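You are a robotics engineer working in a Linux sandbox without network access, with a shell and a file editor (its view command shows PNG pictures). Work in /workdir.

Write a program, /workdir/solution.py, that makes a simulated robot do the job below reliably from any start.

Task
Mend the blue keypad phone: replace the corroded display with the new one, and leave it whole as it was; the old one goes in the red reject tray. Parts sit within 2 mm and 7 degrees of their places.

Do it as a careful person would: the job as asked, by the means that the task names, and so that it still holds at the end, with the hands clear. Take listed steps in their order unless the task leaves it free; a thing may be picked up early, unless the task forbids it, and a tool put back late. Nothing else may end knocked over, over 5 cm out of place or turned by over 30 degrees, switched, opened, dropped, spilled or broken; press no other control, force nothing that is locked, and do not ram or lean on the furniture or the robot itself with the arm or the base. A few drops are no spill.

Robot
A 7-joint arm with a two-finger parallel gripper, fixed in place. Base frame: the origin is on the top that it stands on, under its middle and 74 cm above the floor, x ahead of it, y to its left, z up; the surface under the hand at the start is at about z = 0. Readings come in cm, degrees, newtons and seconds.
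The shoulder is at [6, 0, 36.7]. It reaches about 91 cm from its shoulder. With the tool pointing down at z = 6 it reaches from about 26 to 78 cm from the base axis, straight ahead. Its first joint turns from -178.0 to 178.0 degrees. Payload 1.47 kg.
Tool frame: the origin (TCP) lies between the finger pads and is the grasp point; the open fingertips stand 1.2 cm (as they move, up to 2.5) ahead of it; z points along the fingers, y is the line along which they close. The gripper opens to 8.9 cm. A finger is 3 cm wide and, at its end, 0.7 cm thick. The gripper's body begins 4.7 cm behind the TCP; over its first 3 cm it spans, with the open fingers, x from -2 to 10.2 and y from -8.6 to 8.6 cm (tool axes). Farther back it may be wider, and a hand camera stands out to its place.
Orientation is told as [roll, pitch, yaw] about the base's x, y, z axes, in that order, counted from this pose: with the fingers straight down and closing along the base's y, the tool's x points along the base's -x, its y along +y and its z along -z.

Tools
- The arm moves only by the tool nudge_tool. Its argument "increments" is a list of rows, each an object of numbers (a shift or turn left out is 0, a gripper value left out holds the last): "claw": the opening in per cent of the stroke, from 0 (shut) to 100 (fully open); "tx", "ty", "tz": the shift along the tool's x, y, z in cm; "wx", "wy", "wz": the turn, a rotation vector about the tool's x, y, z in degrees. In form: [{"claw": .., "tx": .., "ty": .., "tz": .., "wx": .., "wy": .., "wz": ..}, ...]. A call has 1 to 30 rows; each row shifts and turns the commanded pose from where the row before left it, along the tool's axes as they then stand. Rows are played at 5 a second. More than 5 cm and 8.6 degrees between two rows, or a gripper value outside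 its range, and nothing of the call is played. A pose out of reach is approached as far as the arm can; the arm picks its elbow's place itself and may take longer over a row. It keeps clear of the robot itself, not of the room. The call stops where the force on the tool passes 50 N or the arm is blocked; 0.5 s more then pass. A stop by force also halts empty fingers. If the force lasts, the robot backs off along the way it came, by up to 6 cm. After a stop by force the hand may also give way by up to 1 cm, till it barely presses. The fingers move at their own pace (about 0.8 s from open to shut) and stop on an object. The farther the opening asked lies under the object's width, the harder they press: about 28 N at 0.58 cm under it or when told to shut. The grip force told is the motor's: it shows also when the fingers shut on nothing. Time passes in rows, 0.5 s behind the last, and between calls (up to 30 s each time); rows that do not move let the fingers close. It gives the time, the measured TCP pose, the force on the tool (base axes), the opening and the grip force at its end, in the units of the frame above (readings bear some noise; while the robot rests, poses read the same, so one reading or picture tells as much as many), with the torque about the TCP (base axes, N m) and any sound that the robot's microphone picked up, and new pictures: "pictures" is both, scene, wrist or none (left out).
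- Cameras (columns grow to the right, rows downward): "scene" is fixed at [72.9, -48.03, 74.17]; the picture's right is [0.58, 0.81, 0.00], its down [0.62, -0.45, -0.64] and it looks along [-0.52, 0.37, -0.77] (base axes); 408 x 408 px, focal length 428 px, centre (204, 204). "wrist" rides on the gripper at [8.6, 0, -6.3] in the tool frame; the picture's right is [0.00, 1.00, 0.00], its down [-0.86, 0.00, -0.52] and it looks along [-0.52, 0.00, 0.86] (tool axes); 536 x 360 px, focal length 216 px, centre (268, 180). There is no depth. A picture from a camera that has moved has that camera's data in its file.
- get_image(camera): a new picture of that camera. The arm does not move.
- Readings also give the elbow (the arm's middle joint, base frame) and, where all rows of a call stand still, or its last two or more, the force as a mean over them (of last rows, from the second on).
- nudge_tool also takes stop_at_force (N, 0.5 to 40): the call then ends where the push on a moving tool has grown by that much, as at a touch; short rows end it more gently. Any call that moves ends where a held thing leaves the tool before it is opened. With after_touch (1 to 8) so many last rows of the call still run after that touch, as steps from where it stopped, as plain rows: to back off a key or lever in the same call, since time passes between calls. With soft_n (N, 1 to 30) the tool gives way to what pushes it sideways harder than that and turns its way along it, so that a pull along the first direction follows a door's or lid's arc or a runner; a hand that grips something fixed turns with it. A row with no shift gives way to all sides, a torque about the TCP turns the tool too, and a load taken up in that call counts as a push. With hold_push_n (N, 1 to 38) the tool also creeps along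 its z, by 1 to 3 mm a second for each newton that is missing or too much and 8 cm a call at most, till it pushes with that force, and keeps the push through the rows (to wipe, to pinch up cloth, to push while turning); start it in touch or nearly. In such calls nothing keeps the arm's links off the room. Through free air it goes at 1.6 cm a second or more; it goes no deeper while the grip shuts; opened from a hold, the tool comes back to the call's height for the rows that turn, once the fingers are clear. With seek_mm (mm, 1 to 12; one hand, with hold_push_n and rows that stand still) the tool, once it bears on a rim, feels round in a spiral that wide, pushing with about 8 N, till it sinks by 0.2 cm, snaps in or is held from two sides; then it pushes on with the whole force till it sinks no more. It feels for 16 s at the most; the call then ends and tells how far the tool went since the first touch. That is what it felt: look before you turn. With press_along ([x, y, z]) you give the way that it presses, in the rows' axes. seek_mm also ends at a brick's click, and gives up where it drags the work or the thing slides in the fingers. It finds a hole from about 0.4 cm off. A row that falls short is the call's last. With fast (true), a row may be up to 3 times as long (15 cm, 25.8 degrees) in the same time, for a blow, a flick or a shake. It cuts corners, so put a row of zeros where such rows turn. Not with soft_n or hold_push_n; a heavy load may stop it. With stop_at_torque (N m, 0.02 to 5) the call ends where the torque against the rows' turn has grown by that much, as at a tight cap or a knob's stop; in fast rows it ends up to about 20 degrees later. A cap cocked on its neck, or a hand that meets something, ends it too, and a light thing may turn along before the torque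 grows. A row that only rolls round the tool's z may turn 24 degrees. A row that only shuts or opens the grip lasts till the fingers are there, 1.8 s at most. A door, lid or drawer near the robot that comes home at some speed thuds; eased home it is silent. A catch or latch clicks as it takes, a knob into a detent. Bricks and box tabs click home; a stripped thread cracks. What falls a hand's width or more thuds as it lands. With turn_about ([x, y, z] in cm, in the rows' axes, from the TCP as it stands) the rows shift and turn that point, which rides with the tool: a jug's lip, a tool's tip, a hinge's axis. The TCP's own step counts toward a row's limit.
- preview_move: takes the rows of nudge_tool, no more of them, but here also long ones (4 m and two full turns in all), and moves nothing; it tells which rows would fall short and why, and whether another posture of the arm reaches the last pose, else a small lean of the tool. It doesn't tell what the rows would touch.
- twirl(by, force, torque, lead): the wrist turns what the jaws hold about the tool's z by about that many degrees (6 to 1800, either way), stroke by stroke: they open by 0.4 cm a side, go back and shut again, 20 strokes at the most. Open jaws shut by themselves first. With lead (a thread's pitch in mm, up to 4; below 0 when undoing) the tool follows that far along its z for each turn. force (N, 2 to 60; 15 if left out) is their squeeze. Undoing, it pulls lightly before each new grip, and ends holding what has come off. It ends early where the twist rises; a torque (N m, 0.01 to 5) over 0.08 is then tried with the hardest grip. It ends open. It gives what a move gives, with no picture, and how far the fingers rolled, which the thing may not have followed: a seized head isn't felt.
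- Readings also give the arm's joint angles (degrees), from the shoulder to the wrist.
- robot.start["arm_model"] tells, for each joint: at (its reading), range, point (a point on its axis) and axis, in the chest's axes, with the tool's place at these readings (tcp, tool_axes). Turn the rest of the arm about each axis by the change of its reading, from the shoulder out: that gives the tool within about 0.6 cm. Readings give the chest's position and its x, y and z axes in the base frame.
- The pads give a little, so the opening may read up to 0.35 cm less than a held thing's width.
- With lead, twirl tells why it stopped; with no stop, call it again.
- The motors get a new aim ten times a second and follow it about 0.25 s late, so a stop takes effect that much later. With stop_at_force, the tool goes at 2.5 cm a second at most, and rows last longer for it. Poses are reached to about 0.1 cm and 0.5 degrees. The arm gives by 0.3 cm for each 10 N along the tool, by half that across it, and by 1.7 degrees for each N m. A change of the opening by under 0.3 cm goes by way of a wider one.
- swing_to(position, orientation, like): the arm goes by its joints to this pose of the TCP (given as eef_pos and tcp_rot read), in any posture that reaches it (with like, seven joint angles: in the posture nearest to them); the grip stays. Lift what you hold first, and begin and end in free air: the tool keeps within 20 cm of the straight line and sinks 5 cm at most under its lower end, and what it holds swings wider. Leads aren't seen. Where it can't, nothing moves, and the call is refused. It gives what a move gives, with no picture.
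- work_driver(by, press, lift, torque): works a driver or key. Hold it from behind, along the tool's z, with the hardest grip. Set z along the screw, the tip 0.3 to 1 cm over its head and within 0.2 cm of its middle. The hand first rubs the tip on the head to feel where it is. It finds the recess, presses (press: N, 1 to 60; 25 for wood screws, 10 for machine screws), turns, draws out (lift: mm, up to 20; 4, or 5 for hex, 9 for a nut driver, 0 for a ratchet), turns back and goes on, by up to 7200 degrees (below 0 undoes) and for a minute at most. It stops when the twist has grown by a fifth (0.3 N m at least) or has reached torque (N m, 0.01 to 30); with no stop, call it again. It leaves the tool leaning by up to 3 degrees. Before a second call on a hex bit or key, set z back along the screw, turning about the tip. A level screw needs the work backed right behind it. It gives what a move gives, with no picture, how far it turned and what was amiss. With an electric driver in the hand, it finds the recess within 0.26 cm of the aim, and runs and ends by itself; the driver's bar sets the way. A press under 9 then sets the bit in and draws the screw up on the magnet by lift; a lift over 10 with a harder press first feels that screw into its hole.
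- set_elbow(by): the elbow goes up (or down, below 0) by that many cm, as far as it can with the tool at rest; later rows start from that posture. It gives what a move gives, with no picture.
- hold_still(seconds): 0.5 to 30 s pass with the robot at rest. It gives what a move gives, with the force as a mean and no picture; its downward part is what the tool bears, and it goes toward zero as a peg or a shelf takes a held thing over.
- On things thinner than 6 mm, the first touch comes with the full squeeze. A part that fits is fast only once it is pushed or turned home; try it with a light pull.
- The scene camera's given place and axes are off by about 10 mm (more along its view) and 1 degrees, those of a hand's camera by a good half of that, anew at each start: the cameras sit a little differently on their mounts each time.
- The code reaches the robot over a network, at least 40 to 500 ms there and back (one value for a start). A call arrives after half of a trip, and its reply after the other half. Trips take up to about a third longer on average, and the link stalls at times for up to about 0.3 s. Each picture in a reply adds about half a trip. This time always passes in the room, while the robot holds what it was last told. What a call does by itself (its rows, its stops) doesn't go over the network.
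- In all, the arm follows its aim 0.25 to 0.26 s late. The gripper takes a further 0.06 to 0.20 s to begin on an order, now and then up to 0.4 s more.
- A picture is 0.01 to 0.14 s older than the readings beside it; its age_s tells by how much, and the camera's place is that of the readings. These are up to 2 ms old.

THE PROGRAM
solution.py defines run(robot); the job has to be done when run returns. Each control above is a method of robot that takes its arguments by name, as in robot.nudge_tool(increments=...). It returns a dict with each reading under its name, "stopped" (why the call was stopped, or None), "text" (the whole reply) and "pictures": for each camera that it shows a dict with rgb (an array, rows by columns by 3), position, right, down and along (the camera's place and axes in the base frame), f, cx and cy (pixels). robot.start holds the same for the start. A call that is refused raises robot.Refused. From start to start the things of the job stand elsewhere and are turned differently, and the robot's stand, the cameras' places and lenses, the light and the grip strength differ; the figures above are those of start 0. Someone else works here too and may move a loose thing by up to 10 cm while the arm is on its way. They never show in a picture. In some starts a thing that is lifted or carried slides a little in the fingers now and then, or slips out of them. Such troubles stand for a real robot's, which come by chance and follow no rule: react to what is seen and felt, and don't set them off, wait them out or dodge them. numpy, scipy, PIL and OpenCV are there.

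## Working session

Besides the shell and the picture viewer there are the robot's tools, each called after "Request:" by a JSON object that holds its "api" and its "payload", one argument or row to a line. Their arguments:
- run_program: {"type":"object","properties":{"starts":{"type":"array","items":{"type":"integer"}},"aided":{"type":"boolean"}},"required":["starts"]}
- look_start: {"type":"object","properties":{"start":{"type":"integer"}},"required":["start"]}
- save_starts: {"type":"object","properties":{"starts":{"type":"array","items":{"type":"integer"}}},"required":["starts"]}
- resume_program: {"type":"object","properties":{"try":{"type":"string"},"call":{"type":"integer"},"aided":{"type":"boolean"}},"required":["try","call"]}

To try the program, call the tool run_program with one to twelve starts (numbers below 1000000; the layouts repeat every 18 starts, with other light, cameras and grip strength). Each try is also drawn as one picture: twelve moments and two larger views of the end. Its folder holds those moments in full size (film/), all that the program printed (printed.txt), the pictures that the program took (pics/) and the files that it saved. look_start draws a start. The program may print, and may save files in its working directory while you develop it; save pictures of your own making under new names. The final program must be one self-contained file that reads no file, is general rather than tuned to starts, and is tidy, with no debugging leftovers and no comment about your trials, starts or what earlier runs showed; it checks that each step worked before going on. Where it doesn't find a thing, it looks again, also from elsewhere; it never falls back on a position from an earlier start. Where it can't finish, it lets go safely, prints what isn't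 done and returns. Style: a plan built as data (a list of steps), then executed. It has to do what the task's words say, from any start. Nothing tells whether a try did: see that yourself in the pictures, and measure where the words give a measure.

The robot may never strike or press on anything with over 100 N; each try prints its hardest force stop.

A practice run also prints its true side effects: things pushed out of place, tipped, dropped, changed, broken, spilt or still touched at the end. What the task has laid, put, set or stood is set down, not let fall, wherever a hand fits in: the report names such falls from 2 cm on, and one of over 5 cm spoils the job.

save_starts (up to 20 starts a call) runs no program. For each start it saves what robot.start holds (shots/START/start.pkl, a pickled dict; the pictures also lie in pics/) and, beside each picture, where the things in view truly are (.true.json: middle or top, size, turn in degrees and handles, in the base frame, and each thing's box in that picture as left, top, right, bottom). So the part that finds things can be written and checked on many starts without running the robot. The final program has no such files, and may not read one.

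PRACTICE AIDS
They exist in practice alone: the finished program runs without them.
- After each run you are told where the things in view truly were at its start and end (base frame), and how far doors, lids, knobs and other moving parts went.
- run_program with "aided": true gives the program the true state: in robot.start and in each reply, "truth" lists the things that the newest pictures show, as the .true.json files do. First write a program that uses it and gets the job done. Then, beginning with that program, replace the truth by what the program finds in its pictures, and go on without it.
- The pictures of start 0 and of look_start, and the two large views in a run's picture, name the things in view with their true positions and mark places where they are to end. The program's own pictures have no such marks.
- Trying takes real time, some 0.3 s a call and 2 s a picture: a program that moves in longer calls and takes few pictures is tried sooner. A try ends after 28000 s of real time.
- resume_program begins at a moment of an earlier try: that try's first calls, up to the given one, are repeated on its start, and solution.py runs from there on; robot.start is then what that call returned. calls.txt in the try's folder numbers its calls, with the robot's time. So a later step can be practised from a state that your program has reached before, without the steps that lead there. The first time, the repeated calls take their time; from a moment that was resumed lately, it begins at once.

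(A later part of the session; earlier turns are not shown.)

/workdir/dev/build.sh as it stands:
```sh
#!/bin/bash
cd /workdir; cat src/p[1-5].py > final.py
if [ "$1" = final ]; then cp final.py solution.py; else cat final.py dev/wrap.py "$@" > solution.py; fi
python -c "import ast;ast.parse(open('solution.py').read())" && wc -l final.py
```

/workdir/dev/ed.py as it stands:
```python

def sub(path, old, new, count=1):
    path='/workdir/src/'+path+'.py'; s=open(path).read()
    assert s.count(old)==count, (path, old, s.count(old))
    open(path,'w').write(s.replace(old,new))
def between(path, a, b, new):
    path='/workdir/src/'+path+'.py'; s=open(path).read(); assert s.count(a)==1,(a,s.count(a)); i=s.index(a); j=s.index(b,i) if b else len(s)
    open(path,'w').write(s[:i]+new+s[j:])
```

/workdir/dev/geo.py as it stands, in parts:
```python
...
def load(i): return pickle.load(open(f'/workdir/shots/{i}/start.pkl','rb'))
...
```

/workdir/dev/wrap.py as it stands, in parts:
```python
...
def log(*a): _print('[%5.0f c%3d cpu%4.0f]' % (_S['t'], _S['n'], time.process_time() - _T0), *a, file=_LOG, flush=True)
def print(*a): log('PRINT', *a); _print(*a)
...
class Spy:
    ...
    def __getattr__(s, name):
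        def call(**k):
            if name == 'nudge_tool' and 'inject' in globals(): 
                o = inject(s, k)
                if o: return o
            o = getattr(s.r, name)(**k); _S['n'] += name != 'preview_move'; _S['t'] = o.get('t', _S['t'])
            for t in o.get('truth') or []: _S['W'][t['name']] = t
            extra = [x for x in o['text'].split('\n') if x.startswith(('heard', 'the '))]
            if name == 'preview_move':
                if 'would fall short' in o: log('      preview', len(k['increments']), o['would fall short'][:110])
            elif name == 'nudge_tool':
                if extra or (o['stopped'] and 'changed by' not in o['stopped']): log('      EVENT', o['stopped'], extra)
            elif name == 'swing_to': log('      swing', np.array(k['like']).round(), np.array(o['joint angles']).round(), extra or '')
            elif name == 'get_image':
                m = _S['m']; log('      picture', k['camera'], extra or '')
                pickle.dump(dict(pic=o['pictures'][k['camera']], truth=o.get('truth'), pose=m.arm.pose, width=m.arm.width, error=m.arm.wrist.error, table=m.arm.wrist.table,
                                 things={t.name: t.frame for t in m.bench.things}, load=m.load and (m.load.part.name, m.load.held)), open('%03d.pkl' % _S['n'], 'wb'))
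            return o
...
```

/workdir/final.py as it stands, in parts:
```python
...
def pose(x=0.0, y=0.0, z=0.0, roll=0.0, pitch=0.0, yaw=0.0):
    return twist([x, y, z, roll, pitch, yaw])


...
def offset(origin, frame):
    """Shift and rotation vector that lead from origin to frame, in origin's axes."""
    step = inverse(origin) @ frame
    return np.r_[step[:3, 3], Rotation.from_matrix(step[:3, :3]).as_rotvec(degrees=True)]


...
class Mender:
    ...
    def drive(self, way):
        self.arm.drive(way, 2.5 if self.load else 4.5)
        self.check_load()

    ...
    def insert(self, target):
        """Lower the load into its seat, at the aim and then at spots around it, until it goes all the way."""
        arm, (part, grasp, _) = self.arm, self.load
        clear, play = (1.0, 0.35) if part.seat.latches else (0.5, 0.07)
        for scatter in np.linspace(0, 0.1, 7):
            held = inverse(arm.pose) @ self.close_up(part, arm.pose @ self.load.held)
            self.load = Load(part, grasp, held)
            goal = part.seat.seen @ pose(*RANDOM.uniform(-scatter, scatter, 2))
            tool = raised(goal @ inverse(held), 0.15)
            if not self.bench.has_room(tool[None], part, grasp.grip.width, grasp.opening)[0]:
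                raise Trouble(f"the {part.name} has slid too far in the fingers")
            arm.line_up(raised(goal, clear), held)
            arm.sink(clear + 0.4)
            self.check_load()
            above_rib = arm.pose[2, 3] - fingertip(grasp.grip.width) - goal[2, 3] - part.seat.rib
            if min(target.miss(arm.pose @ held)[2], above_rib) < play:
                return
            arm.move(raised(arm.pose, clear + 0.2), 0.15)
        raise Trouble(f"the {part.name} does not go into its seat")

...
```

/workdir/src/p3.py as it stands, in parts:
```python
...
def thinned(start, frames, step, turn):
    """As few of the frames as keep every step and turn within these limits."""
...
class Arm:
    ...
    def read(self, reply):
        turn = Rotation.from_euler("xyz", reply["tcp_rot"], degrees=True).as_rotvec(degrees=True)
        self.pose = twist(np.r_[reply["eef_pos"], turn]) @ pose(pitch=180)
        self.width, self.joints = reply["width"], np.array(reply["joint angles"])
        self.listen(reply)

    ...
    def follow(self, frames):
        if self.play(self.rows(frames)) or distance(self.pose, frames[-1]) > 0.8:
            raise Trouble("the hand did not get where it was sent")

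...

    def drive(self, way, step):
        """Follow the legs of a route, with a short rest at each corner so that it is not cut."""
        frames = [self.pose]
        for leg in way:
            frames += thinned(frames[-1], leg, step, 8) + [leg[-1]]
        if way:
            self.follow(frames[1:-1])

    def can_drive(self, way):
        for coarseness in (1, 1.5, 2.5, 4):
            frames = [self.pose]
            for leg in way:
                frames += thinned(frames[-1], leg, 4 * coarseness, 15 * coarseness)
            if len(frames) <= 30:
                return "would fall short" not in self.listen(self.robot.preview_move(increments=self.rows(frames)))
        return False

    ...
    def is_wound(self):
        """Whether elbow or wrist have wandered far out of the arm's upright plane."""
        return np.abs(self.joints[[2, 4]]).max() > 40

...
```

```bash
cd /workdir/dev && cat > /tmp/e.py <<'EOF'
from ed import *
between('p3', '    def drive(self, way, step):', '    def can_drive(self, way):', '''    def drive(self, way, step):
        """Follow the legs of a route, with a short rest at each corner so that it is not cut, and the elbow high."""
        frames = [self.pose]
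        for leg in way:
            frames += thinned(frames[-1], leg, step, 7.7) + [leg[-1]]
        for first in range(1, len(frames) - 1, 7):
            self.follow(frames[first:-1][:7])
            if self.elbow_height < 52 and self.is_wound():
                self.read(self.robot.set_elbow(by=15))

''')
sub('p3', '''        self.width, self.joints = reply["width"], np.array(reply["joint angles"])
''', '''        self.width, self.joints, self.elbow_height = reply["width"], np.array(reply["joint angles"]), reply["elbow"][2]
''')
sub('p5', 'np.linspace(0, 0.1, 7)', 'np.linspace(0, 0.06, 9)')
sub('p5', '2.5 if self.load else 4.5', '2.5 if self.load else 4.4')
EOF
PYTHONPATH=. python /tmp/e.py && python - <<'EOF'
s=open('/workdir/dev/wrap.py').read()
s=s.replace("            elif name == 'swing_to':","            elif name == 'set_elbow': log('      ELBOW', j0.round(), e0, '->', np.array(o['joint angles']).round(), o['elbow'], extra or '', offset(_S['m'].arm.pose, pose(*o['eef_pos']))[:3])\n            elif name == 'swing_to':")
s=s.replace("            o = getattr(s.r, name)(**k);","            j0, e0 = (_S['m'].arm.joints, _S['m'].arm.elbow_height) if _S['m'] else (0, 0)\n            o = getattr(s.r, name)(**k);")
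open('/workdir/dev/wrap.py','w').write(s)
EOF
cd .. && dev/build.sh && awk 'length>120' src/*.py; python -c "
import pickle; s=pickle.load(open('shots/0/start.pkl','rb')); print(s.keys())"
```

```text
1568 final.py
dict_keys(['stopped', 'text', 't', 'eef_pos', 'tcp_rot', 'contact_force', 'wrist_torque', 'width', 'finger_force', 'joint angles', 'elbow', 'chest position', 'chest axes', 'pictures', 'arm_model'])
```

Request:
{"api": "run_program", "payload": {
  "starts": [45,63,43,40,38,36,52,46,47,53],
  "aided": true
}}

```text
start 45: the program ran to its end; ended at 455 s after 321 calls; force stops 0; side effects: none; picture: runs/041_start45/film.png
truly, at the start (base frame, cm): new display middle [24.3, -4.7, 1.6], turned -125.0 degrees; phone fascia middle [24.7, 17.7, 2.2], turned -135.0 degrees; grey inner housing middle [24.7, 17.7, 2.7], turned -135.0 degrees; blue battery cover middle [24.7, 17.7, 3.7], turned -135.0 degrees; tray top [34.0, 34.5, 0.4], turned -135.0 degrees; red reject tray middle [34.0, 34.5, 1.0], turned -135.0 degrees; leaflet middle [48.8, 11.6, 13.3], turned -134.0 degrees
truly, at the end (base frame, cm): phone fascia middle [24.7, 17.7, 2.2], turned -135.0 degrees; grey inner housing middle [24.7, 17.7, 2.7], turned -135.0 degrees; blue battery cover middle [24.7, 17.7, 3.7], turned -135.0 degrees; corroded display middle [34.0, 34.5, 0.7], turned -135.0 degrees; tray top [34.1, 34.5, 0.4], turned -135.0 degrees; red reject tray middle [34.1, 34.5, 1.0], turned -135.0 degrees; leaflet middle [48.8, 11.6, 13.3], turned -134.0 degrees; small parts board middle [24.3, -4.7, 0.7], turned -125.0 degrees
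Done: find the phone.
Done: measure the phone and the room around it.
Done: find the new display.
Done: find the reject tray.
Done: take off the battery cover.
Done: take out the inner housing with the battery.
Done: lift out the circuit board.
Done: put the corroded display in the reject tray.
Trying again: the hand did not get where it was sent.
Done: seat the new display.
Done: put the circuit board back on its pins.
Done: snap the inner housing back.
Done: snap the battery cover back.
Done: move the hand clear.

start 63: the program ran to its end; ended at 648 s after 382 calls; force stops 0; side effects: none; picture: runs/041_start63/film.png
truly, at the start (base frame, cm): new display middle [24.3, -4.7, 1.6], turned -125.0 degrees; phone fascia middle [24.7, 17.7, 2.2], turned -135.0 degrees; grey inner housing middle [24.7, 17.7, 2.7], turned -135.0 degrees; blue battery cover middle [24.7, 17.7, 3.7], turned -135.0 degrees; tray top [34.0, 34.5, 0.4], turned -135.0 degrees; leaflet middle [48.8, 11.6, 13.3], turned -134.0 degrees; small parts board middle [24.3, -4.7, 0.7], turned -125.0 degrees
truly, at the end (base frame, cm): phone fascia middle [24.7, 17.7, 2.2], turned -135.0 degrees; grey inner housing middle [24.7, 17.7, 2.7], turned -135.0 degrees; blue battery cover middle [24.7, 17.7, 3.7], turned -135.0 degrees; corroded display middle [34.0, 34.5, 0.7], turned -135.0 degrees; tray top [34.1, 34.5, 0.4], turned -135.0 degrees; red reject tray middle [34.1, 34.5, 1.0], turned -135.0 degrees; leaflet middle [48.8, 11.6, 13.3], turned -134.0 degrees; small parts board middle [24.3, -4.7, 0.7], turned -125.0 degrees
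Done: find the phone.
Done: measure the phone and the room around it.
Done: find the new display.
Done: find the reject tray.
Done: take off the battery cover.
Done: take out the inner housing with the battery.
Done: lift out the circuit board.
Done: put the corroded display in the reject tray.
Trying again: the hand did not get where it was sent.
Trying again: the hand did not get where it was sent.
Trying again: the hand did not get where it was sent.
Done: seat the new display.
Trying again: the circuit board has slid too far in the fingers.
Done: put the circuit board back on its pins.
Done: snap the inner housing back.
Trying again: the fingers did not close on the battery cover.
Done: snap the battery cover back.
Done: move the hand clear.

start 43: the program ran to its end; ended at 661 s after 543 calls; force stops 0; side effects: none; picture: runs/041_start43/film.png
truly, at the start (base frame, cm): new display middle [-2.7, -19.6, 1.6], turned 163.0 degrees; grey inner housing middle [10.6, -24.7, 2.7], turned 135.0 degrees; blue battery cover middle [10.6, -24.7, 3.7], turned 135.0 degrees; tray top [27.5, -44.9, 0.4], turned 123.0 degrees; red reject tray middle [27.5, -44.9, 1.0], turned 123.0 degrees
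truly, at the end (base frame, cm): phone fascia middle [10.6, -24.7, 2.2], turned 135.0 degrees; grey inner housing middle [10.6, -24.7, 2.7], turned 135.0 degrees; blue battery cover middle [10.6, -24.7, 3.7], turned 135.0 degrees; corroded display middle [27.7, -44.9, 0.7], turned 123.0 degrees; tray top [27.6, -44.9, 0.4], turned 123.0 degrees; leaflet middle [0.2, -44.7, 13.3], turned 135.0 degrees; small parts board middle [-2.7, -19.6, 0.7], turned 163.0 degrees; red reject tray middle [27.6, -44.9, 1.0], turned 123.0 degrees
Done: find the phone.
Done: measure the phone and the room around it.
Done: find the new display.
Done: find the reject tray.
Done: take off the battery cover.
Done: take out the inner housing with the battery.
Done: lift out the circuit board.
Done: put the corroded display in the reject tray.
Trying again: the fingers did not get down beside the new display.
Trying again: the fingers did not get down beside the new display.
Done: seat the new display.
Done: put the circuit board back on its pins.
Done: snap the inner housing back.
Trying again: the part slipped out of the fingers.
Done: snap the battery cover back.
Done: move the hand clear.

start 40: the program ran to its end; ended at 537 s after 363 calls; force stops 0; side effects: none; picture: runs/041_start40/film.png
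truly, at the start (base frame, cm): new display middle [7.0, -16.1, 1.6], turned 178.0 degrees; grey inner housing middle [25.0, -10.0, 2.7], turned 180.0 degrees; blue battery cover middle [25.0, -10.0, 3.7], turned 180.0 degrees; tray top [49.4, -13.5, 0.4], turned 162.0 degrees; leaflet middle [25.7, -32.0, 13.3], turned 178.0 degrees; red reject tray middle [49.4, -13.5, 1.0], turned 162.0 degrees
truly, at the end (base frame, cm): phone fascia middle [25.0, -10.0, 2.2], turned 180.0 degrees; grey inner housing middle [25.0, -10.0, 2.7], turned -180.0 degrees; blue battery cover middle [25.0, -10.0, 3.7], turned -180.0 degrees; corroded display middle [49.3, -13.6, 0.7], turned -167.0 degrees; tray top [49.4, -13.5, 0.4], turned 162.0 degrees; leaflet middle [25.7, -32.0, 13.3], turned 178.0 degrees; red reject tray middle [49.4, -13.5, 1.0], turned 162.0 degrees; small parts board middle [7.0, -16.1, 0.7], turned 178.0 degrees
Done: find the phone.
Done: measure the phone and the room around it.
Done: find the new display.
Done: find the reject tray.
Done: take off the battery cover.
Done: take out the inner housing with the battery.
Done: lift out the circuit board.
Done: put the corroded display in the reject tray.
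Done: seat the new display.
Done: put the circuit board back on its pins.
Done: snap the inner housing back.
Trying again: there is no way to carry the battery cover to its place.
Trying again: there is no way to carry the battery cover to its place.
Trying again: there is no way to carry the battery cover to its place.
Done: snap the battery cover back.
Done: move the hand clear.

start 38: the program ran to its end; ended at 387 s after 283 calls; force stops 0; side effects: none; picture: runs/041_start38/film.png
truly, at the start (base frame, cm): new display middle [-7.5, -15.8, 1.6], turned 146.0 degrees; phone fascia middle [10.6, -24.7, 2.2], turned 135.0 degrees; grey inner housing middle [10.6, -24.7, 2.7], turned 135.0 degrees; blue battery cover middle [10.6, -24.7, 3.7], turned 135.0 degrees; tray top [23.9, -41.2, 0.4], turned 167.0 degrees; red reject tray middle [23.9, -41.2, 1.0], turned 167.0 degrees; leaflet middle [-3.8, -41.8, 13.3], turned 135.0 degrees; small parts board middle [-7.5, -15.8, 0.7], turned 146.0 degrees
truly, at the end (base frame, cm): phone fascia middle [10.6, -24.7, 2.2], turned 135.0 degrees; grey inner housing middle [10.6, -24.7, 2.7], turned 135.0 degrees; blue battery cover middle [10.6, -24.7, 3.7], turned 135.0 degrees; corroded display middle [24.1, -41.2, 0.7], turned 136.0 degrees; tray top [23.9, -41.2, 0.4], turned 167.0 degrees; leaflet middle [-3.8, -41.8, 13.3], turned 135.0 degrees; red reject tray middle [23.9, -41.2, 1.0], turned 167.0 degrees; small parts board middle [-7.6, -15.8, 0.7], turned 146.0 degrees
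Done: find the phone.
Done: measure the phone and the room around it.
Done: find the new display.
Done: find the reject tray.
Done: take off the battery cover.
Done: take out the inner housing with the battery.
Done: lift out the circuit board.
Done: put the corroded display in the reject tray.
Done: seat the new display.
Done: put the circuit board back on its pins.
Done: snap the inner housing back.
Done: snap the battery cover back.
Done: move the hand clear.

start 36: the program ran to its end; ended at 343 s after 262 calls; force stops 0; side effects: none; picture: runs/041_start36/film.png
truly, at the start (base frame, cm): new display middle [54.2, -9.5, 1.6], turned 17.0 degrees; phone fascia middle [35.0, -10.0, 2.2], turned 0.0 degrees; grey inner housing middle [35.0, -10.0, 2.7], turned 0.0 degrees; blue battery cover middle [35.0, -10.0, 3.7], turned 0.0 degrees; tray top [16.5, -15.5, 0.4], turned -7.0 degrees; leaflet middle [36.0, 11.2, 13.3], turned 0.0 degrees; small parts board middle [54.2, -9.5, 0.7], turned 17.0 degrees
truly, at the end (base frame, cm): phone fascia middle [35.0, -10.0, 2.2], turned 0.0 degrees; grey inner housing middle [35.0, -10.0, 2.7], turned 0.0 degrees; blue battery cover middle [35.0, -10.0, 3.7], turned 0.0 degrees; corroded display middle [16.6, -15.5, 0.7], turned -7.0 degrees; tray top [16.5, -15.5, 0.4], turned -7.0 degrees; leaflet middle [36.0, 11.2, 13.3], turned 0.0 degrees; small parts board middle [54.2, -9.5, 0.7], turned 17.0 degrees; red reject tray middle [16.5, -15.5, 1.0], turned -7.0 degrees
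Done: find the phone.
Done: measure the phone and the room around it.
Done: find the new display.
Done: find the reject tray.
Done: take off the battery cover.
Done: take out the inner housing with the battery.
Done: lift out the circuit board.
Done: put the corroded display in the reject tray.
Done: seat the new display.
Done: put the circuit board back on its pins.
Done: snap the inner housing back.
Done: snap the battery cover back.
Done: move the hand clear.

start 52: the program ran to its end; ended at 366 s after 251 calls; force stops 0; side effects: none; picture: runs/041_start52/film.png
truly, at the start (base frame, cm): new display middle [56.5, 7.8, 1.6], turned -32.0 degrees; phone fascia middle [35.0, 10.0, 2.2], turned 0.0 degrees; grey inner housing middle [35.0, 10.0, 2.7], turned 0.0 degrees; blue battery cover middle [35.0, 10.0, 3.7], turned 0.0 degrees; tray top [16.5, 14.2, 0.4], turned 15.0 degrees; leaflet middle [35.0, 32.4, 13.3], turned 0.0 degrees; small parts board middle [56.5, 7.8, 0.7], turned -32.0 degrees; red reject tray middle [16.5, 14.2, 1.0], turned 15.0 degrees
truly, at the end (base frame, cm): phone fascia middle [35.0, 10.0, 2.2], turned 0.0 degrees; grey inner housing middle [35.0, 10.0, 2.7], turned 0.0 degrees; blue battery cover middle [35.0, 10.0, 3.7], turned 0.0 degrees; corroded display middle [16.2, 14.2, 0.7], turned 15.0 degrees; tray top [16.5, 14.2, 0.4], turned 15.0 degrees; leaflet middle [35.0, 32.4, 13.3], turned 0.0 degrees; red reject tray middle [16.5, 14.2, 1.0], turned 15.0 degrees; small parts board middle [56.5, 7.8, 0.7], turned -32.0 degrees
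Done: find the phone.
Done: measure the phone and the room around it.
Done: find the new display.
Done: find the reject tray.
Done: take off the battery cover.
Trying again: the part slipped out of the fingers.
Done: take out the inner housing with the battery.
Done: lift out the circuit board.
Done: put the corroded display in the reject tray.
Done: seat the new display.
Done: put the circuit board back on its pins.
Done: snap the inner housing back.
Done: snap the battery cover back.
Done: move the hand clear.

start 46: the program ran to its end; ended at 32 s after 48 calls; force stops 0; side effects: none; picture: runs/041_start46/film.png
truly, at the start (base frame, cm): new display middle [18.1, 2.0, 1.6], turned -104.0 degrees; phone fascia middle [24.7, 17.7, 2.2], turned -135.0 degrees; grey inner housing middle [24.7, 17.7, 2.7], turned -135.0 degrees; blue battery cover middle [24.7, 17.7, 3.7], turned -135.0 degrees; tray top [37.7, 37.6, 0.4], turned -112.0 degrees; leaflet middle [40.6, 1.9, 13.3], turned -135.0 degrees; small parts board middle [18.1, 2.0, 0.7], turned -104.0 degrees
truly, at the end (base frame, cm): new display middle [18.1, 2.0, 1.6], turned -104.0 degrees; phone fascia middle [24.7, 17.7, 2.2], turned -135.0 degrees; grey inner housing middle [24.7, 17.7, 2.7], turned -135.0 degrees; blue battery cover middle [24.7, 17.7, 3.7], turned -135.0 degrees; tray top [37.7, 37.6, 0.4], turned -112.0 degrees; leaflet middle [40.6, 1.9, 13.3], turned -135.0 degrees; red reject tray middle [37.7, 37.6, 1.0], turned -112.0 degrees; small parts board middle [18.1, 2.0, 0.7], turned -104.0 degrees
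Done: find the phone.
Trying again: the phone could not be measured.
Stopped: the phone could not be measured.
Not done: measure the phone and the room around it; find the new display; find the reject tray; take off the battery cover; take out the inner housing with the battery; lift out the circuit board; put the corroded display in the reject tray; seat the new display; put the circuit board back on its pins; snap the inner housing back; snap the battery cover back; move the hand clear.

start 47: the program ran to its end; ended at 322 s after 243 calls; force stops 0; side effects: none; picture: runs/041_start47/film.png
truly, at the start (base frame, cm): new display middle [12.7, -55.8, 1.6], turned -54.0 degrees; phone fascia middle [10.0, -35.0, 2.2], turned -90.0 degrees; grey inner housing middle [10.0, -35.0, 2.7], turned -90.0 degrees; blue battery cover middle [10.0, -35.0, 3.7], turned -90.0 degrees; tray top [12.3, -18.6, 0.4], turned -115.0 degrees
truly, at the end (base frame, cm): phone fascia middle [10.0, -35.0, 2.2], turned -90.0 degrees; grey inner housing middle [10.0, -35.0, 2.7], turned -90.0 degrees; blue battery cover middle [10.0, -35.0, 3.7], turned -90.0 degrees; corroded display middle [12.4, -18.8, 0.7], turned -85.0 degrees; tray top [12.3, -18.7, 0.4], turned -115.0 degrees; leaflet middle [32.2, -36.1, 13.3], turned -90.0 degrees; red reject tray middle [12.3, -18.7, 1.0], turned -115.0 degrees; small parts board middle [12.7, -55.8, 0.7], turned -54.0 degrees
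Done: find the phone.
Done: measure the phone and the room around it.
Done: find the new display.
Done: find the reject tray.
Done: take off the battery cover.
Done: take out the inner housing with the battery.
Done: lift out the circuit board.
Done: put the corroded display in the reject tray.
Done: seat the new display.
Done: put the circuit board back on its pins.
Done: snap the inner housing back.
Done: snap the battery cover back.
Done: move the hand clear.

start 53: the program ran to its end; ended at 386 s after 263 calls; force stops 0; side effects: none; picture: runs/041_start53/film.png
truly, at the start (base frame, cm): new display middle [16.7, -5.6, 1.6], turned -141.0 degrees; phone fascia middle [30.0, -5.0, 2.2], turned 180.0 degrees; grey inner housing middle [30.0, -5.0, 2.7], turned 180.0 degrees; blue battery cover middle [30.0, -5.0, 3.7], turned 180.0 degrees; tray top [52.8, 1.4, 0.4], turned -145.0 degrees; leaflet middle [29.9, -27.0, 13.3], turned 179.0 degrees; red reject tray middle [52.8, 1.4, 1.0], turned -145.0 degrees; small parts board middle [16.6, -5.6, 0.7], turned -141.0 degrees
truly, at the end (base frame, cm): phone fascia middle [30.0, -5.0, 2.2], turned 180.0 degrees; grey inner housing middle [30.0, -5.0, 2.7], turned 180.0 degrees; blue battery cover middle [30.0, -5.0, 3.7], turned 180.0 degrees; corroded display middle [52.9, 1.3, 0.7], turned -175.0 degrees; tray top [52.9, 1.3, 0.4], turned -145.0 degrees; leaflet middle [29.9, -27.0, 13.3], turned 179.0 degrees; small parts board middle [16.6, -5.6, 0.7], turned -141.0 degrees; red reject tray middle [52.9, 1.3, 1.0], turned -145.0 degrees
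Done: find the phone.
Done: measure the phone and the room around it.
Done: find the new display.
Done: find the reject tray.
Done: take off the battery cover.
Done: take out the inner housing with the battery.
Done: lift out the circuit board.
Done: put the corroded display in the reject tray.
Done: seat the new display.
Done: put the circuit board back on its pins.
Done: snap the inner housing back.
Done: snap the battery cover back.
Done: move the hand clear.
```

```bash
cd /workdir; cut -c1-260 runs/041_start46/log.txt | head -60
```

```text
[    0 c  0 cpu   2]     search phone fascia 0.94 (24.44 17.18 -0.03 yaw -134.6 tilt 0.2) 0.93 (24.44 17.17 -0.03 yaw 45.4 tilt 0.3) 
[    0 c  0 cpu   3]     search phone fascia 1.05 (22.76 18.43 -0.05 yaw -135.2 tilt 0.1) 1.05 (22.76 18.42 -0.05 yaw 44.9 tilt 0.3) 
[    6 c  2 cpu   3]       ELBOW [-60. -96.  47. 134.  61. 124. 111.] 37.12 -> [-60. -96.  47. 134.  61. 124. 112.] [-5.66, 27.42, 37.54]  [-0.06 -0.03  0.02]
[    9 c  4 cpu   3]       ELBOW [-57. -98.  46. 135.  62. 126.  78.] 36.52 -> [-57. -98.  46. 135.  62. 126.  78.] [-6.89, 26.71, 36.52]  [ 0.    0.01 -0.02]
[   12 c  6 cpu   3]       ELBOW [ -57. -100.   47.  136.   63.  126.   33.] 35.27 -> [ -57. -100.   47.  136.   63.  126.   33.] [-6.9, 26.97, 35.27]  [-0.   -0.03  0.02]
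[   15 c  8 cpu   3]       ELBOW [ -56. -100.   48.  137.   64.  125.  -11.] 35.21 -> [ -56. -100.   48.  137.   64.  125.  -11.] [-7.31, 26.54, 35.21]  [-0.   -0.01  0.03]
[   18 c 10 cpu   3]       ELBOW [ -55. -100.   49.  138.   64.  124.  -56.] 34.56 -> [ -55. -100.   49.  138.   64.  124.  -55.] [-7.65, 26.42, 34.66]  [ 0.    0.01 -0.03]
[   19 c 12 cpu   3]       ELBOW [ -55. -101.   49.  138.   64.  124.  -65.] 34.65 -> [ -55. -101.   49.  138.   64.  124.  -65.] [-7.84, 26.21, 34.47]  [-0.01  0.01  0.  ]
[   19 c 12 cpu   3]       joints [ -55. -101.   49.  138.   64.  124.  -65.]
[   20 c 14 cpu   3]       picture wrist 
[   20 c 14 cpu   4]     search phone fascia 0.99 (25.10 18.00 0.07 yaw 45.6 tilt 0.4) 0.98 (25.10 18.01 0.10 yaw -134.4 tilt 0.3) 0.67 (25.21 18.37 -0.04 yaw 36.0 tilt 0.4) 0.59 (21.78 -23.53 -0.01 yaw 51.6 tilt 0.0) TRUE (24.70 17.70 1.60 yaw -135.0 tilt 0)
[   20 c 14 cpu   6]     search leaflet 0.88 (0.30 -12.10 0.02 yaw -179.3 tilt 0.4) 0.52 (20.23 -12.05 0.09 yaw -178.6 tilt 0.2) 0.41 (1.12 -23.69 0.08 yaw 30.9 tilt 0.4) 0.40 (-35.66 -21.31 0.03 yaw -28.8 tilt 0.3) TRUE (-0.68 -22.34 0.00 yaw 179.4 tilt 0)
[   20 c 14 cpu   6] PRINT Done: find the phone.
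[   25 c 16 cpu   6]       ELBOW [ -43. -104.   74.  151.   83.  109.  -57.] 31.18 -> [ -43. -104.   74.  151.   83.  109.  -57.] [-11.46, 23.25, 31.18]  [ 0.05 -0.01 -0.01]
[   25 c 16 cpu   6]       joints [ -43. -104.   74.  151.   83.  109.  -57.]
[   25 c 17 cpu   6]       picture wrist 
[   25 c 17 cpu   6]       preview 8 row 7, 8 (row 7: the arm would meet the robot's body; short by 0.8 cm and 8.0 degrees; another posture of the 
[   25 c 17 cpu   6]       preview 12 row 12 (row 12: the arm would meet the robot's body; short by 1.4 cm and 1.0 degrees; another posture of the a
[   25 c 17 cpu   6]       preview 12 row 12 (row 12: the arm would meet the robot's body; short by 3.3 cm and 0.0 degrees; another posture of the a
[   25 c 17 cpu   6]       preview 8 row 7, 8 (row 7: the arm would meet the robot's body; short by 0.8 cm and 8.0 degrees; another posture of the 
[   25 c 17 cpu   6]       preview 4 row 3, 4 (row 3: the arm would meet the robot's body; short by 3.9 cm and 0.0 degrees; another posture of the 
[   25 c 17 cpu   6]       preview 6 row 5, 6 (row 5: the arm would meet the robot's body; short by 1.9 cm and 0.0 degrees; another posture of the 
[   25 c 17 cpu   6]       preview 5 row 2, 3, 4, 5 (row 2: the arm would meet the robot's body; short by 1.0 cm and 0.0 degrees; another posture o
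[   25 c 17 cpu   6]       preview 4 row 3, 4 (row 3: the arm would meet the robot's body; short by 3.9 cm and 0.0 degrees; another posture of the 
[   25 c 17 cpu   6]       preview 8 row 4, 5, 6, 7, 8 (row 4: the arm would meet the robot's body; short by 1.1 cm and 11.0 degrees; another postu
[   25 c 17 cpu   6]       preview 12 row 10, 11, 12 (row 10: the arm would meet the robot's body; short by 1.0 cm and 1.0 degrees; another posture 
[   25 c 17 cpu   6]       preview 12 row 10, 11, 12 (row 10: the arm would meet the robot's body; short by 1.9 cm and 2.0 degrees; another posture 
[   25 c 17 cpu   6]       preview 8 row 4, 5, 6, 7, 8 (row 4: the arm would meet the robot's body; short by 1.1 cm and 11.0 degrees; another postu
[   25 c 17 cpu   7]     calibrate 2 [ 0.06  0.48 -0.75 -0.48  0.05 -0.03] phone [24.85 17.56  0.  ] 45.35639761137489 q [np.float64(1.1), np.float64(1.05)] dir [np.float64(0.855), np.float64(0.964)] [ 0.09 -0.21  5.1 ]
[   27 c 18 cpu   7] PRINT Trying again: the phone could not be measured.
[   29 c 20 cpu   7]       ELBOW [ -44. -103.   74.  151.   82.  110.  -57.] 31.57 -> [ -44. -103.   74.  151.   82.  110.  -57.] [-11.35, 23.28, 31.57]  [-0.   -0.03  0.01]
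[   29 c 20 cpu   7]       joints [ -44. -103.   74.  151.   82.  110.  -57.]
[   29 c 21 cpu   7]       picture wrist 
[   29 c 21 cpu   7]       preview 8 row 7, 8 (row 7: the arm would meet the robot's body; short by 1.3 cm and 12.0 degrees; another posture of the
[   29 c 21 cpu   7]       preview 12 row 11, 12 (row 11: the arm would meet the robot's body; short by 0.6 cm and 0.0 degrees; another posture of t
[   29 c 21 cpu   7]       preview 12 row 12 (row 12: the arm would meet the robot's body; short by 4.2 cm and 0.0 degrees; another posture of the a
[   29 c 21 cpu   7]       preview 8 row 7, 8 (row 7: the arm would meet the robot's body; short by 1.3 cm and 12.0 degrees; another posture of the
[   29 c 21 cpu   7]       preview 4 row 3, 4 (row 3: the arm would meet the robot's body; short by 3.9 cm and 0.0 degrees; another posture of the 
[   29 c 21 cpu   7]       preview 6 row 5, 6 (row 5: the arm would meet the robot's body; short by 1.9 cm and 0.0 degrees; another posture of the 
[   29 c 21 cpu   7]       preview 7 row 6, 7 (row 6: the arm would meet the robot's body; short by 1.8 cm and 0.0 degrees; another posture of the 
[   29 c 21 cpu   7]       preview 4 row 3, 4 (row 3: the arm would meet the robot's body; short by 3.9 cm and 0.0 degrees; another posture of the 
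[   29 c 21 cpu   7]       preview 8 row 4, 5, 6, 7, 8 (row 4: the arm would meet the robot's body; short by 1.1 cm and 11.0 degrees; another postu
[   29 c 21 cpu   7]       preview 12 row 10, 11, 12 (row 10: the arm would meet the robot's body; short by 0.9 cm and 0.0 degrees; another posture 
[   29 c 21 cpu   7]       preview 12 row 10, 11, 12 (row 10: the arm would meet the robot's body; short by 2.3 cm and 3.0 degrees; another posture 
[   29 c 21 cpu   7]       preview 8 row 4, 5, 6, 7, 8 (row 4: the arm would meet the robot's body; short by 1.1 cm and 11.0 degrees; another postu
[   29 c 21 cpu   8]     calibrate 2 [ 0.13  0.36 -0.83 -0.47  0.18 -0.12] phone [25.07 17.59  0.  ] 45.51720016060774 q [np.float64(1.1), np.float64(1.05)] dir [np.float64(0.867), np.float64(0.968)] [ 0.09 -0.21  5.1 ]
[   32 c 22 cpu   8] PRINT Stopped: the phone could not be measured.
[   32 c 22 cpu   8] PRINT Not done: measure the phone and the room around it; find the new display; find the reject tray; take off the battery cover; take out the inner housing with the battery; lift out the circuit board; put the corroded display in the reje
[   32 c 22 cpu   8] END
```

View /workdir/runs/041_start46/film.png

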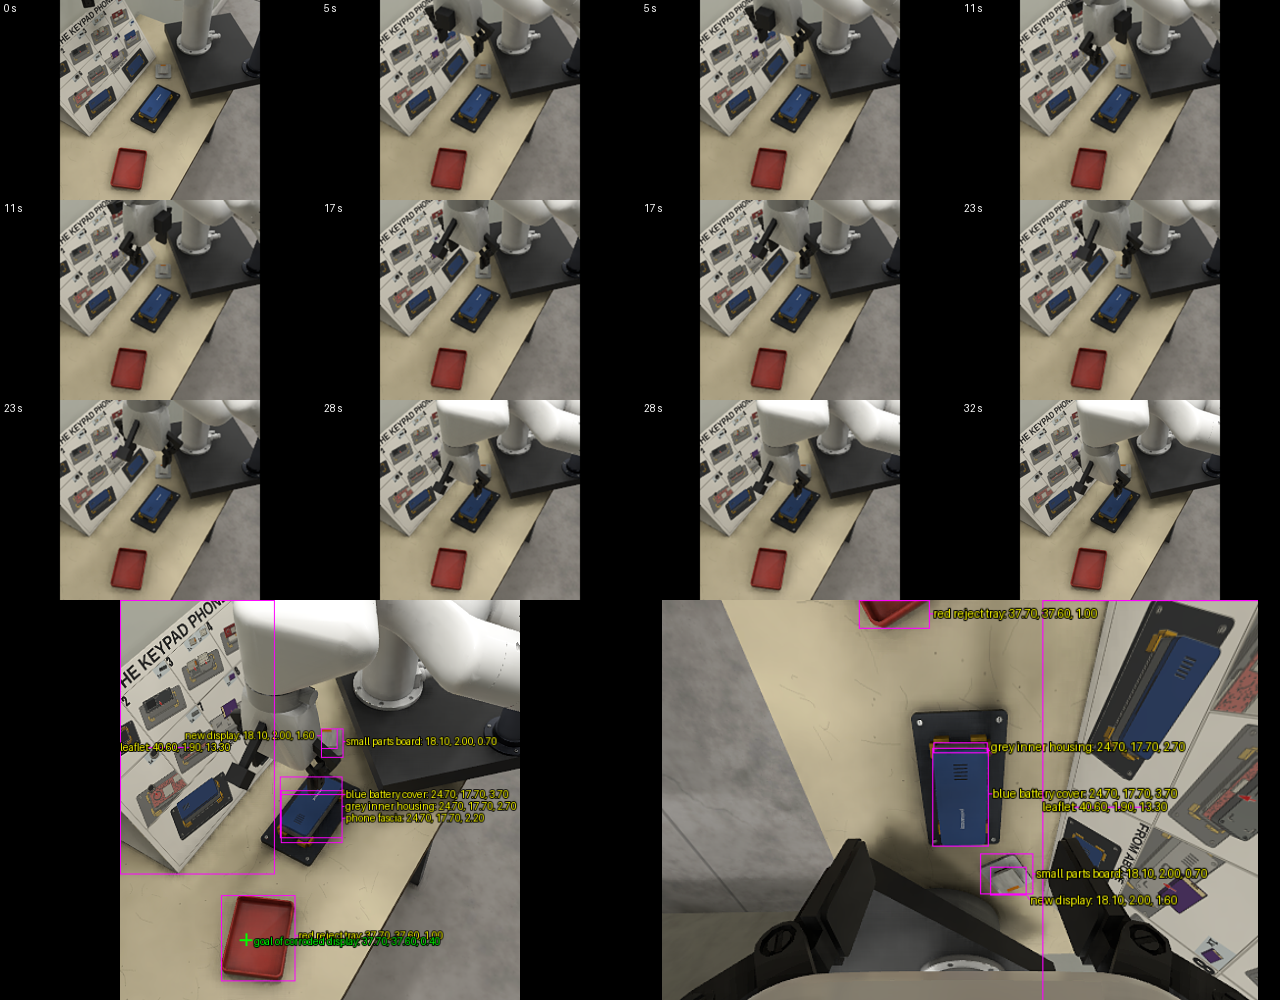

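```bash
cd /workdir && for r in 45 63; do echo == $r; awk '/choose new/{c++} c>=1' runs/041_start$r/log.txt | awk '/choose circuit/{exit} {print}' | grep -v "track\|picture\|search" | sed 's/ cpu *[0-9]*\]/]/; s/  */ /g' | cut -c1-210 | awk '/preview/{p++; if(p>2) next} !/preview/{p=0} {print}' | head -48; done
```

```text
== 45
[ 202 c123] choose new display InPhone ((3.8, -0.45, 0, 0, False, 35, 0, False, 3.3333333333333335), 4.8, 'psi -106', 'OnTable')
[ 249 c129] joints [ 7. 12. -51. 170. 80. 44. 2.]
[ 249 c130] noted new display (16.01 15.56 1.27 yaw 10.7 tilt 0.0) TRUE (16.14 15.55 1.30 yaw 10.2 tilt 0)
[ 253 c132] feel False F 2.5 miss [ 0.11 -0.09 0.15] None
[ 257 c136] reach_in False [-0.01 0.03 -0.04 -0.09 -0.1 -0.12]
[ 258 c137] opening 3.1999999999999997 3.79
[ 288 c149] joints [ 141. 48. -49. 150. 19. -4. -106.]
[ 288 c149] carried to (-12.00 -15.00 0.00 yaw -35.0 tilt 0.0) at (-11.94 -15.03 3.56 yaw -34.7 tilt 0.2)
[ 290 c150] feel True F 2.5 miss [-0.09 -0.02 0.42] (-12.10 -15.03 0.42 yaw -34.7 tilt 0.1)
[ 294 c153] noted new display (-12.08 -15.04 0.00 yaw -35.2 tilt 0.0) TRUE (-11.96 -15.17 0.00 yaw -35.8 tilt 0)
[ 298 c156] PRINT Trying again: the hand did not get where it was sent.
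[ 298 c156] preview 7 row 2, 3, 4, 5, 6, 7 (row 2: joint 1 at its end (1 is at the shoulder); short by 2.9 cm and 14.0 degrees; anot
[ 298 c156] preview 12 row 8, 9, 10, 11, 12 (row 8: the arm would meet the robot's body; short by 0.4 cm and 0.0 degrees; another pos
[ 298 c156] choose new display InPhone ((3.8, 0.15, 0, 0, False, 0, 0, False, 0.0), 4.8, 'psi -56', 'InPhone')
[ 308 c160] joints [123. 39. -51. 136. 62. 34. 12.]
[ 308 c161] noted new display (-11.97 -15.09 0.00 yaw -35.5 tilt 0.0) TRUE (-11.96 -15.17 0.00 yaw -35.8 tilt 0)
[ 312 c163] feel False F 2.5 miss [0.01 0.03 0.06] None
[ 316 c167] reach_in False [ 0.01 0.05 0.05 0.5 0.2 -0.02]
[ 318 c168] opening 3.1999999999999997 3.81
[ 325 c172] joints [108. 24. -49. 158. 71. 19. -53.]
[ 325 c172] carried to (-3.00 0.00 2.00 yaw -0.0 tilt 0.0) at (-2.99 -0.09 3.35 yaw 0.0 tilt 0.2)
[ 325 c173] close_up [ 0.01 0.01 0. 0. -0.01 -0.39] vs seen [ 0.01 -0.07 1.35 -0.2 0.1 -0.35] in tool [ -0.03 -0.01 -2.53 0.02 0.01 179.61] w 3.81
[ 334 c179] lined [-0.03 -0.01 -0.01 0.21 -0.1 0.15]
[ 335 c180] sink True F 2.5 z 4.61
[ 335 c180] miss [0.09 0.09 0.08] [-0.03 -0.07 0.08 0.21 -0.1 0.15]
[ 337 c182] close_up [-0.02 0.03 0. -0. -0.03 -0.02] vs seen [-0.02 0.03 0. -0. -0.03 -0.02] in tool [ -0.04 -0.1 -2.61 -0.1 -0.31 179.44] w 4.85
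[ 337 c182] miss [0.03 0. 0. ] [-0.02 0.03 0. -0. -0.03 -0.02]
[ 339 c184] noted new display (-2.97 -0.00 2.00 yaw -0.2 tilt 0.0) TRUE (-2.97 -0.01 2.00 yaw 0.2 tilt 0)
[ 339 c184] PRINT Done: seat the new display.
[ 342 c185] joints [ 172. 45. -137. 145. 30. 73. -28.]
[ 346 c186] swing [ 44. 0. 0. 160. 0. 20. 0.] [ 43. -32. 1. 147. 1. 65. -0.] 
== 63
[ 242 c119] choose new display InPhone ((3.8, -0.45, 0, 0, False, -35, 0, False, 3.3333333333333335), 4.8, 'psi 74', 'OnTable')
[ 265 c124] joints [ -74. 8. 26. 172. 73. 32. -176.]
[ 265 c125] noted new display (16.00 15.65 1.27 yaw 10.4 tilt 0.0) TRUE (16.07 15.68 1.30 yaw 10.4 tilt 0)
[ 268 c127] PRINT Trying again: the hand did not get where it was sent.
[ 268 c127] preview 6 row 4 (row 4: the arm would meet the robot's body; short by 1.5 cm and 13.0 degrees; another posture of the ar
[ 268 c127] preview 7 row 5 (row 5: the arm would meet the robot's body; short by 0.2 cm and 3.0 degrees; another posture of the arm
[ 274 c129] EVENT stopped in row 6: the arm was blocked (arm near the robot's body); the commanded pose is now the measured one []
[ 275 c130] PRINT Trying again: the hand did not get where it was sent.
[ 283 c133] joints [ -66. -8. 50. 173. 27. 14. -134.]
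[ 285 c135] look_at (16.00 15.65 1.27 yaw 135.4 tilt 0.0) 10 ('(17.38 22.64 9.95 yaw -134.6 tilt 0.3)', 'psi 115')
[ 306 c143] joints [-55. -9. 43. 174. 27. 14. 141.]
[ 308 c145] look_at (16.04 15.67 1.08 yaw 135.4 tilt 0.0) 10 ('(15.99 21.33 10.00 yaw -44.3 tilt 0.1)', 'psi -158')
[ 308 c145] noted new display (16.00 15.69 1.27 yaw 10.2 tilt 0.0) TRUE (16.07 15.68 1.30 yaw 10.4 tilt 0)
[ 314 c146] preview 23 row 22 (row 22: the arm would meet the robot's body; short by 0.4 cm and 3.0 degrees; another posture of the a
[ 314 c146] preview 29 row 8, 9, 10 (row 8: the arm would meet the robot's body; short by 2.7 cm and 11.0 degrees; another posture of
[ 314 c146] choose new display InPhone ((3.8, -0.45, -0.8, 0, False, 35, 0, False, 4.133333333333334), 4.8, 'psi -108', 'OnTable')
[ 357 c149] joints [-53. 7. 8. 171. 78. 34. 3.]
[ 357 c150] noted new display (15.90 15.77 1.27 yaw 12.0 tilt 0.0) TRUE (16.07 15.68 1.30 yaw 10.4 tilt 0)
[ 362 c152] feel False F 2.5 miss [0.08 0.04 0.14] None
[ 363 c153] reach_in False [-0.05 -0.07 -0.02 -0.07 0.2 -0.09]
[ 365 c154] opening 3.1999999999999997 3.84
[ 370 c156] preview 23 row 23 (row 23: joint 7 at its end (1 is at the shoulder); short by 0.8 cm and 7.0 degrees; another posture of
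[ 398 c165] joints [ 139. 48. -48. 149. 23. -5. -110.]
[ 398 c165] carried to (-12.00 -15.00 0.00 yaw -35.0 tilt 0.0) at (-12.04 -14.95 3.51 yaw -35.1 tilt 0.2)
[ 401 c166] feel True F 2.5 miss [ 0.08 -0.02 0.43] (-11.91 -15.01 0.43 yaw -35.1 tilt 0.4)
[ 405 c169] noted new display (-11.99 -14.99 0.00 yaw -35.3 tilt 0.0) TRUE (-11.95 -14.98 0.00 yaw -35.6 tilt 0)
[ 410 c172] PRINT Trying again: the hand did not get where it was sent.
[ 410 c172] preview 7 row 2, 3, 4, 5, 6, 7 (row 2: joint 1 at its end (1 is at the shoulder); short by 2.9 cm and 14.0 degrees; anot
[ 410 c172] preview 12 row 9, 10, 11, 12 (row 9: the arm would meet the robot's body; short by 4.0 cm and 0.0 degrees; another postur
[ 410 c172] choose new display InPhone ((3.8, 0.15, 0, 0, False, 0, 0, False, 0.0), 4.8, 'psi -56', 'InPhone')
[ 425 c176] joints [122. 38. -50. 136. 62. 33. 12.]
[ 425 c177] noted new display (-11.93 -15.04 0.00 yaw -35.5 tilt 0.0) TRUE (-11.95 -14.98 0.00 yaw -35.6 tilt 0)
[ 429 c179] feel False F 2.5 miss [0.03 0.1 0.13] None
[ 434 c183] reach_in False [ 0.04 0.1 -0.04 -0.4 -0. 0.28]
[ 436 c184] opening 3.1999999999999997 3.81
[ 444 c188] joints [108. 23. -48. 158. 70. 18. -53.]
[ 444 c188] carried to (-3.00 0.00 2.00 yaw -0.0 tilt 0.0) at (-2.99 0.08 3.29 yaw 0.3 tilt 0.2)
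[ 444 c189] close_up [-0.07 -0.03 -0. 0. 0. -0.34] vs seen [-0.01 0.03 1.29 0.1 0.18 0.06] in tool [ 0.03 0.03 -2.62 -0. 0. 179.66] w 3.81
[ 448 c191] lined [ 0.02 -0.02 0.04 0.1 0.18 0.06]
[ 450 c192] sink True F 2.5 z 4.59
[ 450 c192] miss [ 0.02 -0.02 -0.03] [-0. -0.02 -0.03 0.1 0.18 0.06]
[ 452 c194] close_up [ 0.04 -0.05 0. 0. -0.01 -0.04] vs seen [ 0.04 -0.05 0. 0. -0.01 -0.04] in tool [ 0.01 0.06 -2.58 -0.02 -0.47 179.55] w 4.85
[ 452 c194] miss [0.07 0. 0. ] [ 0.04 -0.05 0. 0. -0.01 -0.04]
[ 455 c196] noted new display (-2.97 -0.02 2.00 yaw 0.0 tilt 0.0) TRUE (-2.93 -0.00 2.00 yaw 0.4 tilt 0)
[ 455 c196] PRINT Done: seat the new display.
[ 459 c197] joints [ 170. 45. -136. 145. 31. 74. -28.]
[ 462 c198] swing [ 44. 0. 0. 160. 0. 20. 0.] [ 42. -31. 1. 147. 1. 65. -1.] 
```

```bash
cd /workdir && awk '/choose battery cover InPhone/{c++} c>=1' runs/041_start40/log.txt | grep -v "track\|picture\|search" | sed 's/ cpu *[0-9]*\]/]/; s/  */ /g' | cut -c1-210 | awk '/preview/{p++; if(p>2) next} !/preview/{p=0} {print}' | head -70
```

```text
[ 413 c236] choose battery cover InPhone ((5.6, 0.1, 0, 0.0, False, 0, 0, False, 0.0), 6.6, 'psi 1', 'InPhone')
[ 418 c239] joints [-10. 26. 7. 136. -10. 18. 7.]
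[ 418 c240] noted battery cover (-24.16 -9.09 0.00 yaw 0.0 tilt 0.0) TRUE (-24.24 -9.10 0.00 yaw 0.0 tilt 0)
[ 423 c242] feel False F 2.5 miss [-0. -0.06 0.15] None
[ 424 c243] reach_in False [-0.03 -0.05 -0.02 -0. 0.2 0.07]
[ 426 c244] opening 5.0 5.59
[ 432 c247] joints [-10. 27. 7. 136. -10. 17. 6.]
[ 432 c247] carried to (-24.00 -9.00 0.00 yaw -0.0 tilt 0.0) at (-24.01 -8.96 3.03 yaw -0.1 tilt 0.2)
[ 436 c248] feel True F 2.5 miss [ 0.01 -0.02 0.01] (-24.00 -9.00 0.01 yaw -0.1 tilt 0.4)
[ 439 c251] noted battery cover (-24.09 -9.01 0.00 yaw -0.1 tilt 0.0) TRUE (-24.14 -9.00 0.00 yaw 0.0 tilt 0)
[ 439 c251] PRINT Trying again: there is no way to carry the battery cover to its place.
[ 439 c251] choose battery cover InPhone ((5.6, 0.1, 0, 0.0, False, 0, 0, False, 0.0), 6.6, 'psi 1', 'InPhone')
[ 442 c253] joints [-10. 26. 7. 136. -10. 19. 6.]
[ 442 c254] noted battery cover (-24.08 -9.00 0.00 yaw -0.1 tilt 0.0) TRUE (-24.14 -9.00 0.00 yaw 0.0 tilt 0)
[ 447 c256] feel False F 2.5 miss [0.1 0.07 0.24] None
[ 450 c259] reach_in False [-0.09 0.01 -0.03 -0.3 0. -0.12]
[ 452 c260] opening 5.0 5.61
[ 458 c263] joints [-10. 27. 7. 136. -10. 17. 6.]
[ 458 c263] carried to (-24.00 -9.00 0.00 yaw -0.0 tilt 0.0) at (-24.02 -8.97 3.00 yaw -0.1 tilt 0.4)
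[ 462 c264] feel True F 2.5 miss [-0.07 -0.06 -0.02] (-24.07 -9.04 -0.02 yaw 0.0 tilt 0.3)
[ 465 c267] noted battery cover (-24.00 -9.09 0.00 yaw 0.3 tilt 0.0) TRUE (-24.04 -9.10 0.00 yaw 0.0 tilt 0)
[ 465 c267] PRINT Trying again: there is no way to carry the battery cover to its place.
[ 465 c267] choose battery cover InPhone ((5.6, 0.1, 0, 0.0, False, 0, 0, False, 0.0), 6.6, 'psi 1', 'InPhone')
[ 469 c269] joints [ -9. 26. 7. 136. -10. 18. 6.]
[ 469 c270] noted battery cover (-24.01 -9.10 0.00 yaw 0.2 tilt 0.0) TRUE (-24.04 -9.10 0.00 yaw 0.0 tilt 0)
[ 473 c272] feel False F 2.5 miss [ 0.03 -0.07 0.12] None
[ 478 c276] reach_in False [-0.01 -0.09 -0.07 0.2 0.2 -0.19]
[ 479 c277] opening 5.0 5.56
[ 486 c280] joints [ -8. 27. 6. 136. -10. 17. 6.]
[ 486 c280] carried to (-24.00 -9.00 0.00 yaw -0.0 tilt 0.0) at (-24.04 -9.02 3.00 yaw -0.3 tilt 0.3)
[ 489 c281] feel True F 2.5 miss [-0.07 0.01 -0.01] (-24.07 -8.99 -0.01 yaw 0.2 tilt 0.2)
[ 492 c284] noted battery cover (-24.11 -9.00 0.00 yaw 0.2 tilt 0.0) TRUE (-23.94 -9.00 0.00 yaw 0.0 tilt 0)
[ 492 c284] PRINT Trying again: there is no way to carry the battery cover to its place.
[ 492 c284] choose battery cover InPhone ((5.6, 0.1, 0, 0.0, False, 0, 0, False, 0.0), 6.6, 'psi 1', 'InPhone')
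[ 496 c286] joints [-10. 26. 7. 136. -9. 18. 5.]
[ 496 c287] noted battery cover (-23.93 -9.00 0.00 yaw 0.2 tilt 0.0) TRUE (-23.94 -9.00 0.00 yaw 0.0 tilt 0)
[ 500 c289] feel False F 2.5 miss [-0.09 -0.06 0.17] None
[ 505 c293] reach_in False [ 0.03 0.01 -0.06 -0.5 0.1 -0.02]
[ 507 c294] opening 5.0 5.57
[ 517 c299] joints [-34. 3. 2. 178. -10. -1. -22.]
[ 517 c299] carried to (0.00 0.00 3.30 yaw -0.0 tilt 0.0) at (-0.12 0.04 4.33 yaw -0.3 tilt 0.2)
[ 517 c300] close_up [-0.06 -0.02 0. -0. -0.03 0.07] vs seen [-0.18 0.01 1.03 -0.2 0.04 -0.21] in tool [ 0.03 0.02 -2.35 -0.05 0.01 -179.93] w 5.57
[ 523 c304] lined [-0.03 0.01 0.03 0.2 -0.16 0.39]
[ 526 c305] sink True F 2.5 z 5.69
[ 526 c305] miss [0.09 0.07 0.04] [-0.03 0.04 0.04 0.2 -0.16 0.39]
[ 528 c306] sink True F 12 z 5.66
[ 530 c307] EVENT None ['heard: snap']
[ 530 c308] close_up [-0.01 -0.01 -0. 0. 0.02 0.22] vs seen [-0.01 -0.01 -0. 0. 0.02 0.22] in tool [ 0.13 0.08 -2.25 -0.08 -0.47 179.9 ] w 6.6
[ 530 c308] miss [ 0.04 0. -0. ] [-0.01 -0.01 -0. 0. 0.02 0.22]
[ 532 c310] noted battery cover (0.02 -0.01 3.30 yaw 0.3 tilt 0.0) TRUE (-0.05 0.02 3.30 yaw 0.0 tilt 0)
[ 532 c310] PRINT Done: snap the battery cover back.
[ 537 c312] joints [-24. -22. -5. 166. -3. 36. 3.]
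[ 537 c312] PRINT Done: move the hand clear.
[ 537 c312] END
```

Request:
{"api": "save_starts", "payload": {
  "starts": [100,101,102,103,104,105,106,107,108,109,110,111,112,113,114,115,116,117,46,28]
}}

```text
shots/100: start.pkl, pics/000_scene.true.json, pics/000_wrist.true.json
shots/101: start.pkl, pics/000_scene.true.json, pics/000_wrist.true.json
shots/102: start.pkl, pics/000_scene.true.json, pics/000_wrist.true.json
shots/103: start.pkl, pics/000_scene.true.json, pics/000_wrist.true.json
shots/104: start.pkl, pics/000_scene.true.json, pics/000_wrist.true.json
shots/105: start.pkl, pics/000_scene.true.json, pics/000_wrist.true.json
shots/106: start.pkl, pics/000_scene.true.json, pics/000_wrist.true.json
shots/107: start.pkl, pics/000_scene.true.json, pics/000_wrist.true.json
shots/108: start.pkl, pics/000_scene.true.json, pics/000_wrist.true.json
shots/109: start.pkl, pics/000_scene.true.json, pics/000_wrist.true.json
shots/110: start.pkl, pics/000_scene.true.json, pics/000_wrist.true.json
shots/111: start.pkl, pics/000_scene.true.json, pics/000_wrist.true.json
shots/112: start.pkl, pics/000_scene.true.json, pics/000_wrist.true.json
shots/113: start.pkl, pics/000_scene.true.json, pics/000_wrist.true.json
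shots/114: start.pkl, pics/000_scene.true.json, pics/000_wrist.true.json
shots/115: start.pkl, pics/000_scene.true.json, pics/000_wrist.true.json
shots/116: start.pkl, pics/000_scene.true.json, pics/000_wrist.true.json
start 117: the simulator could not run this start; take another
shots/46: start.pkl, pics/000_scene.true.json, pics/000_wrist.true.json
start 28: the simulator could not run this start; take another
```

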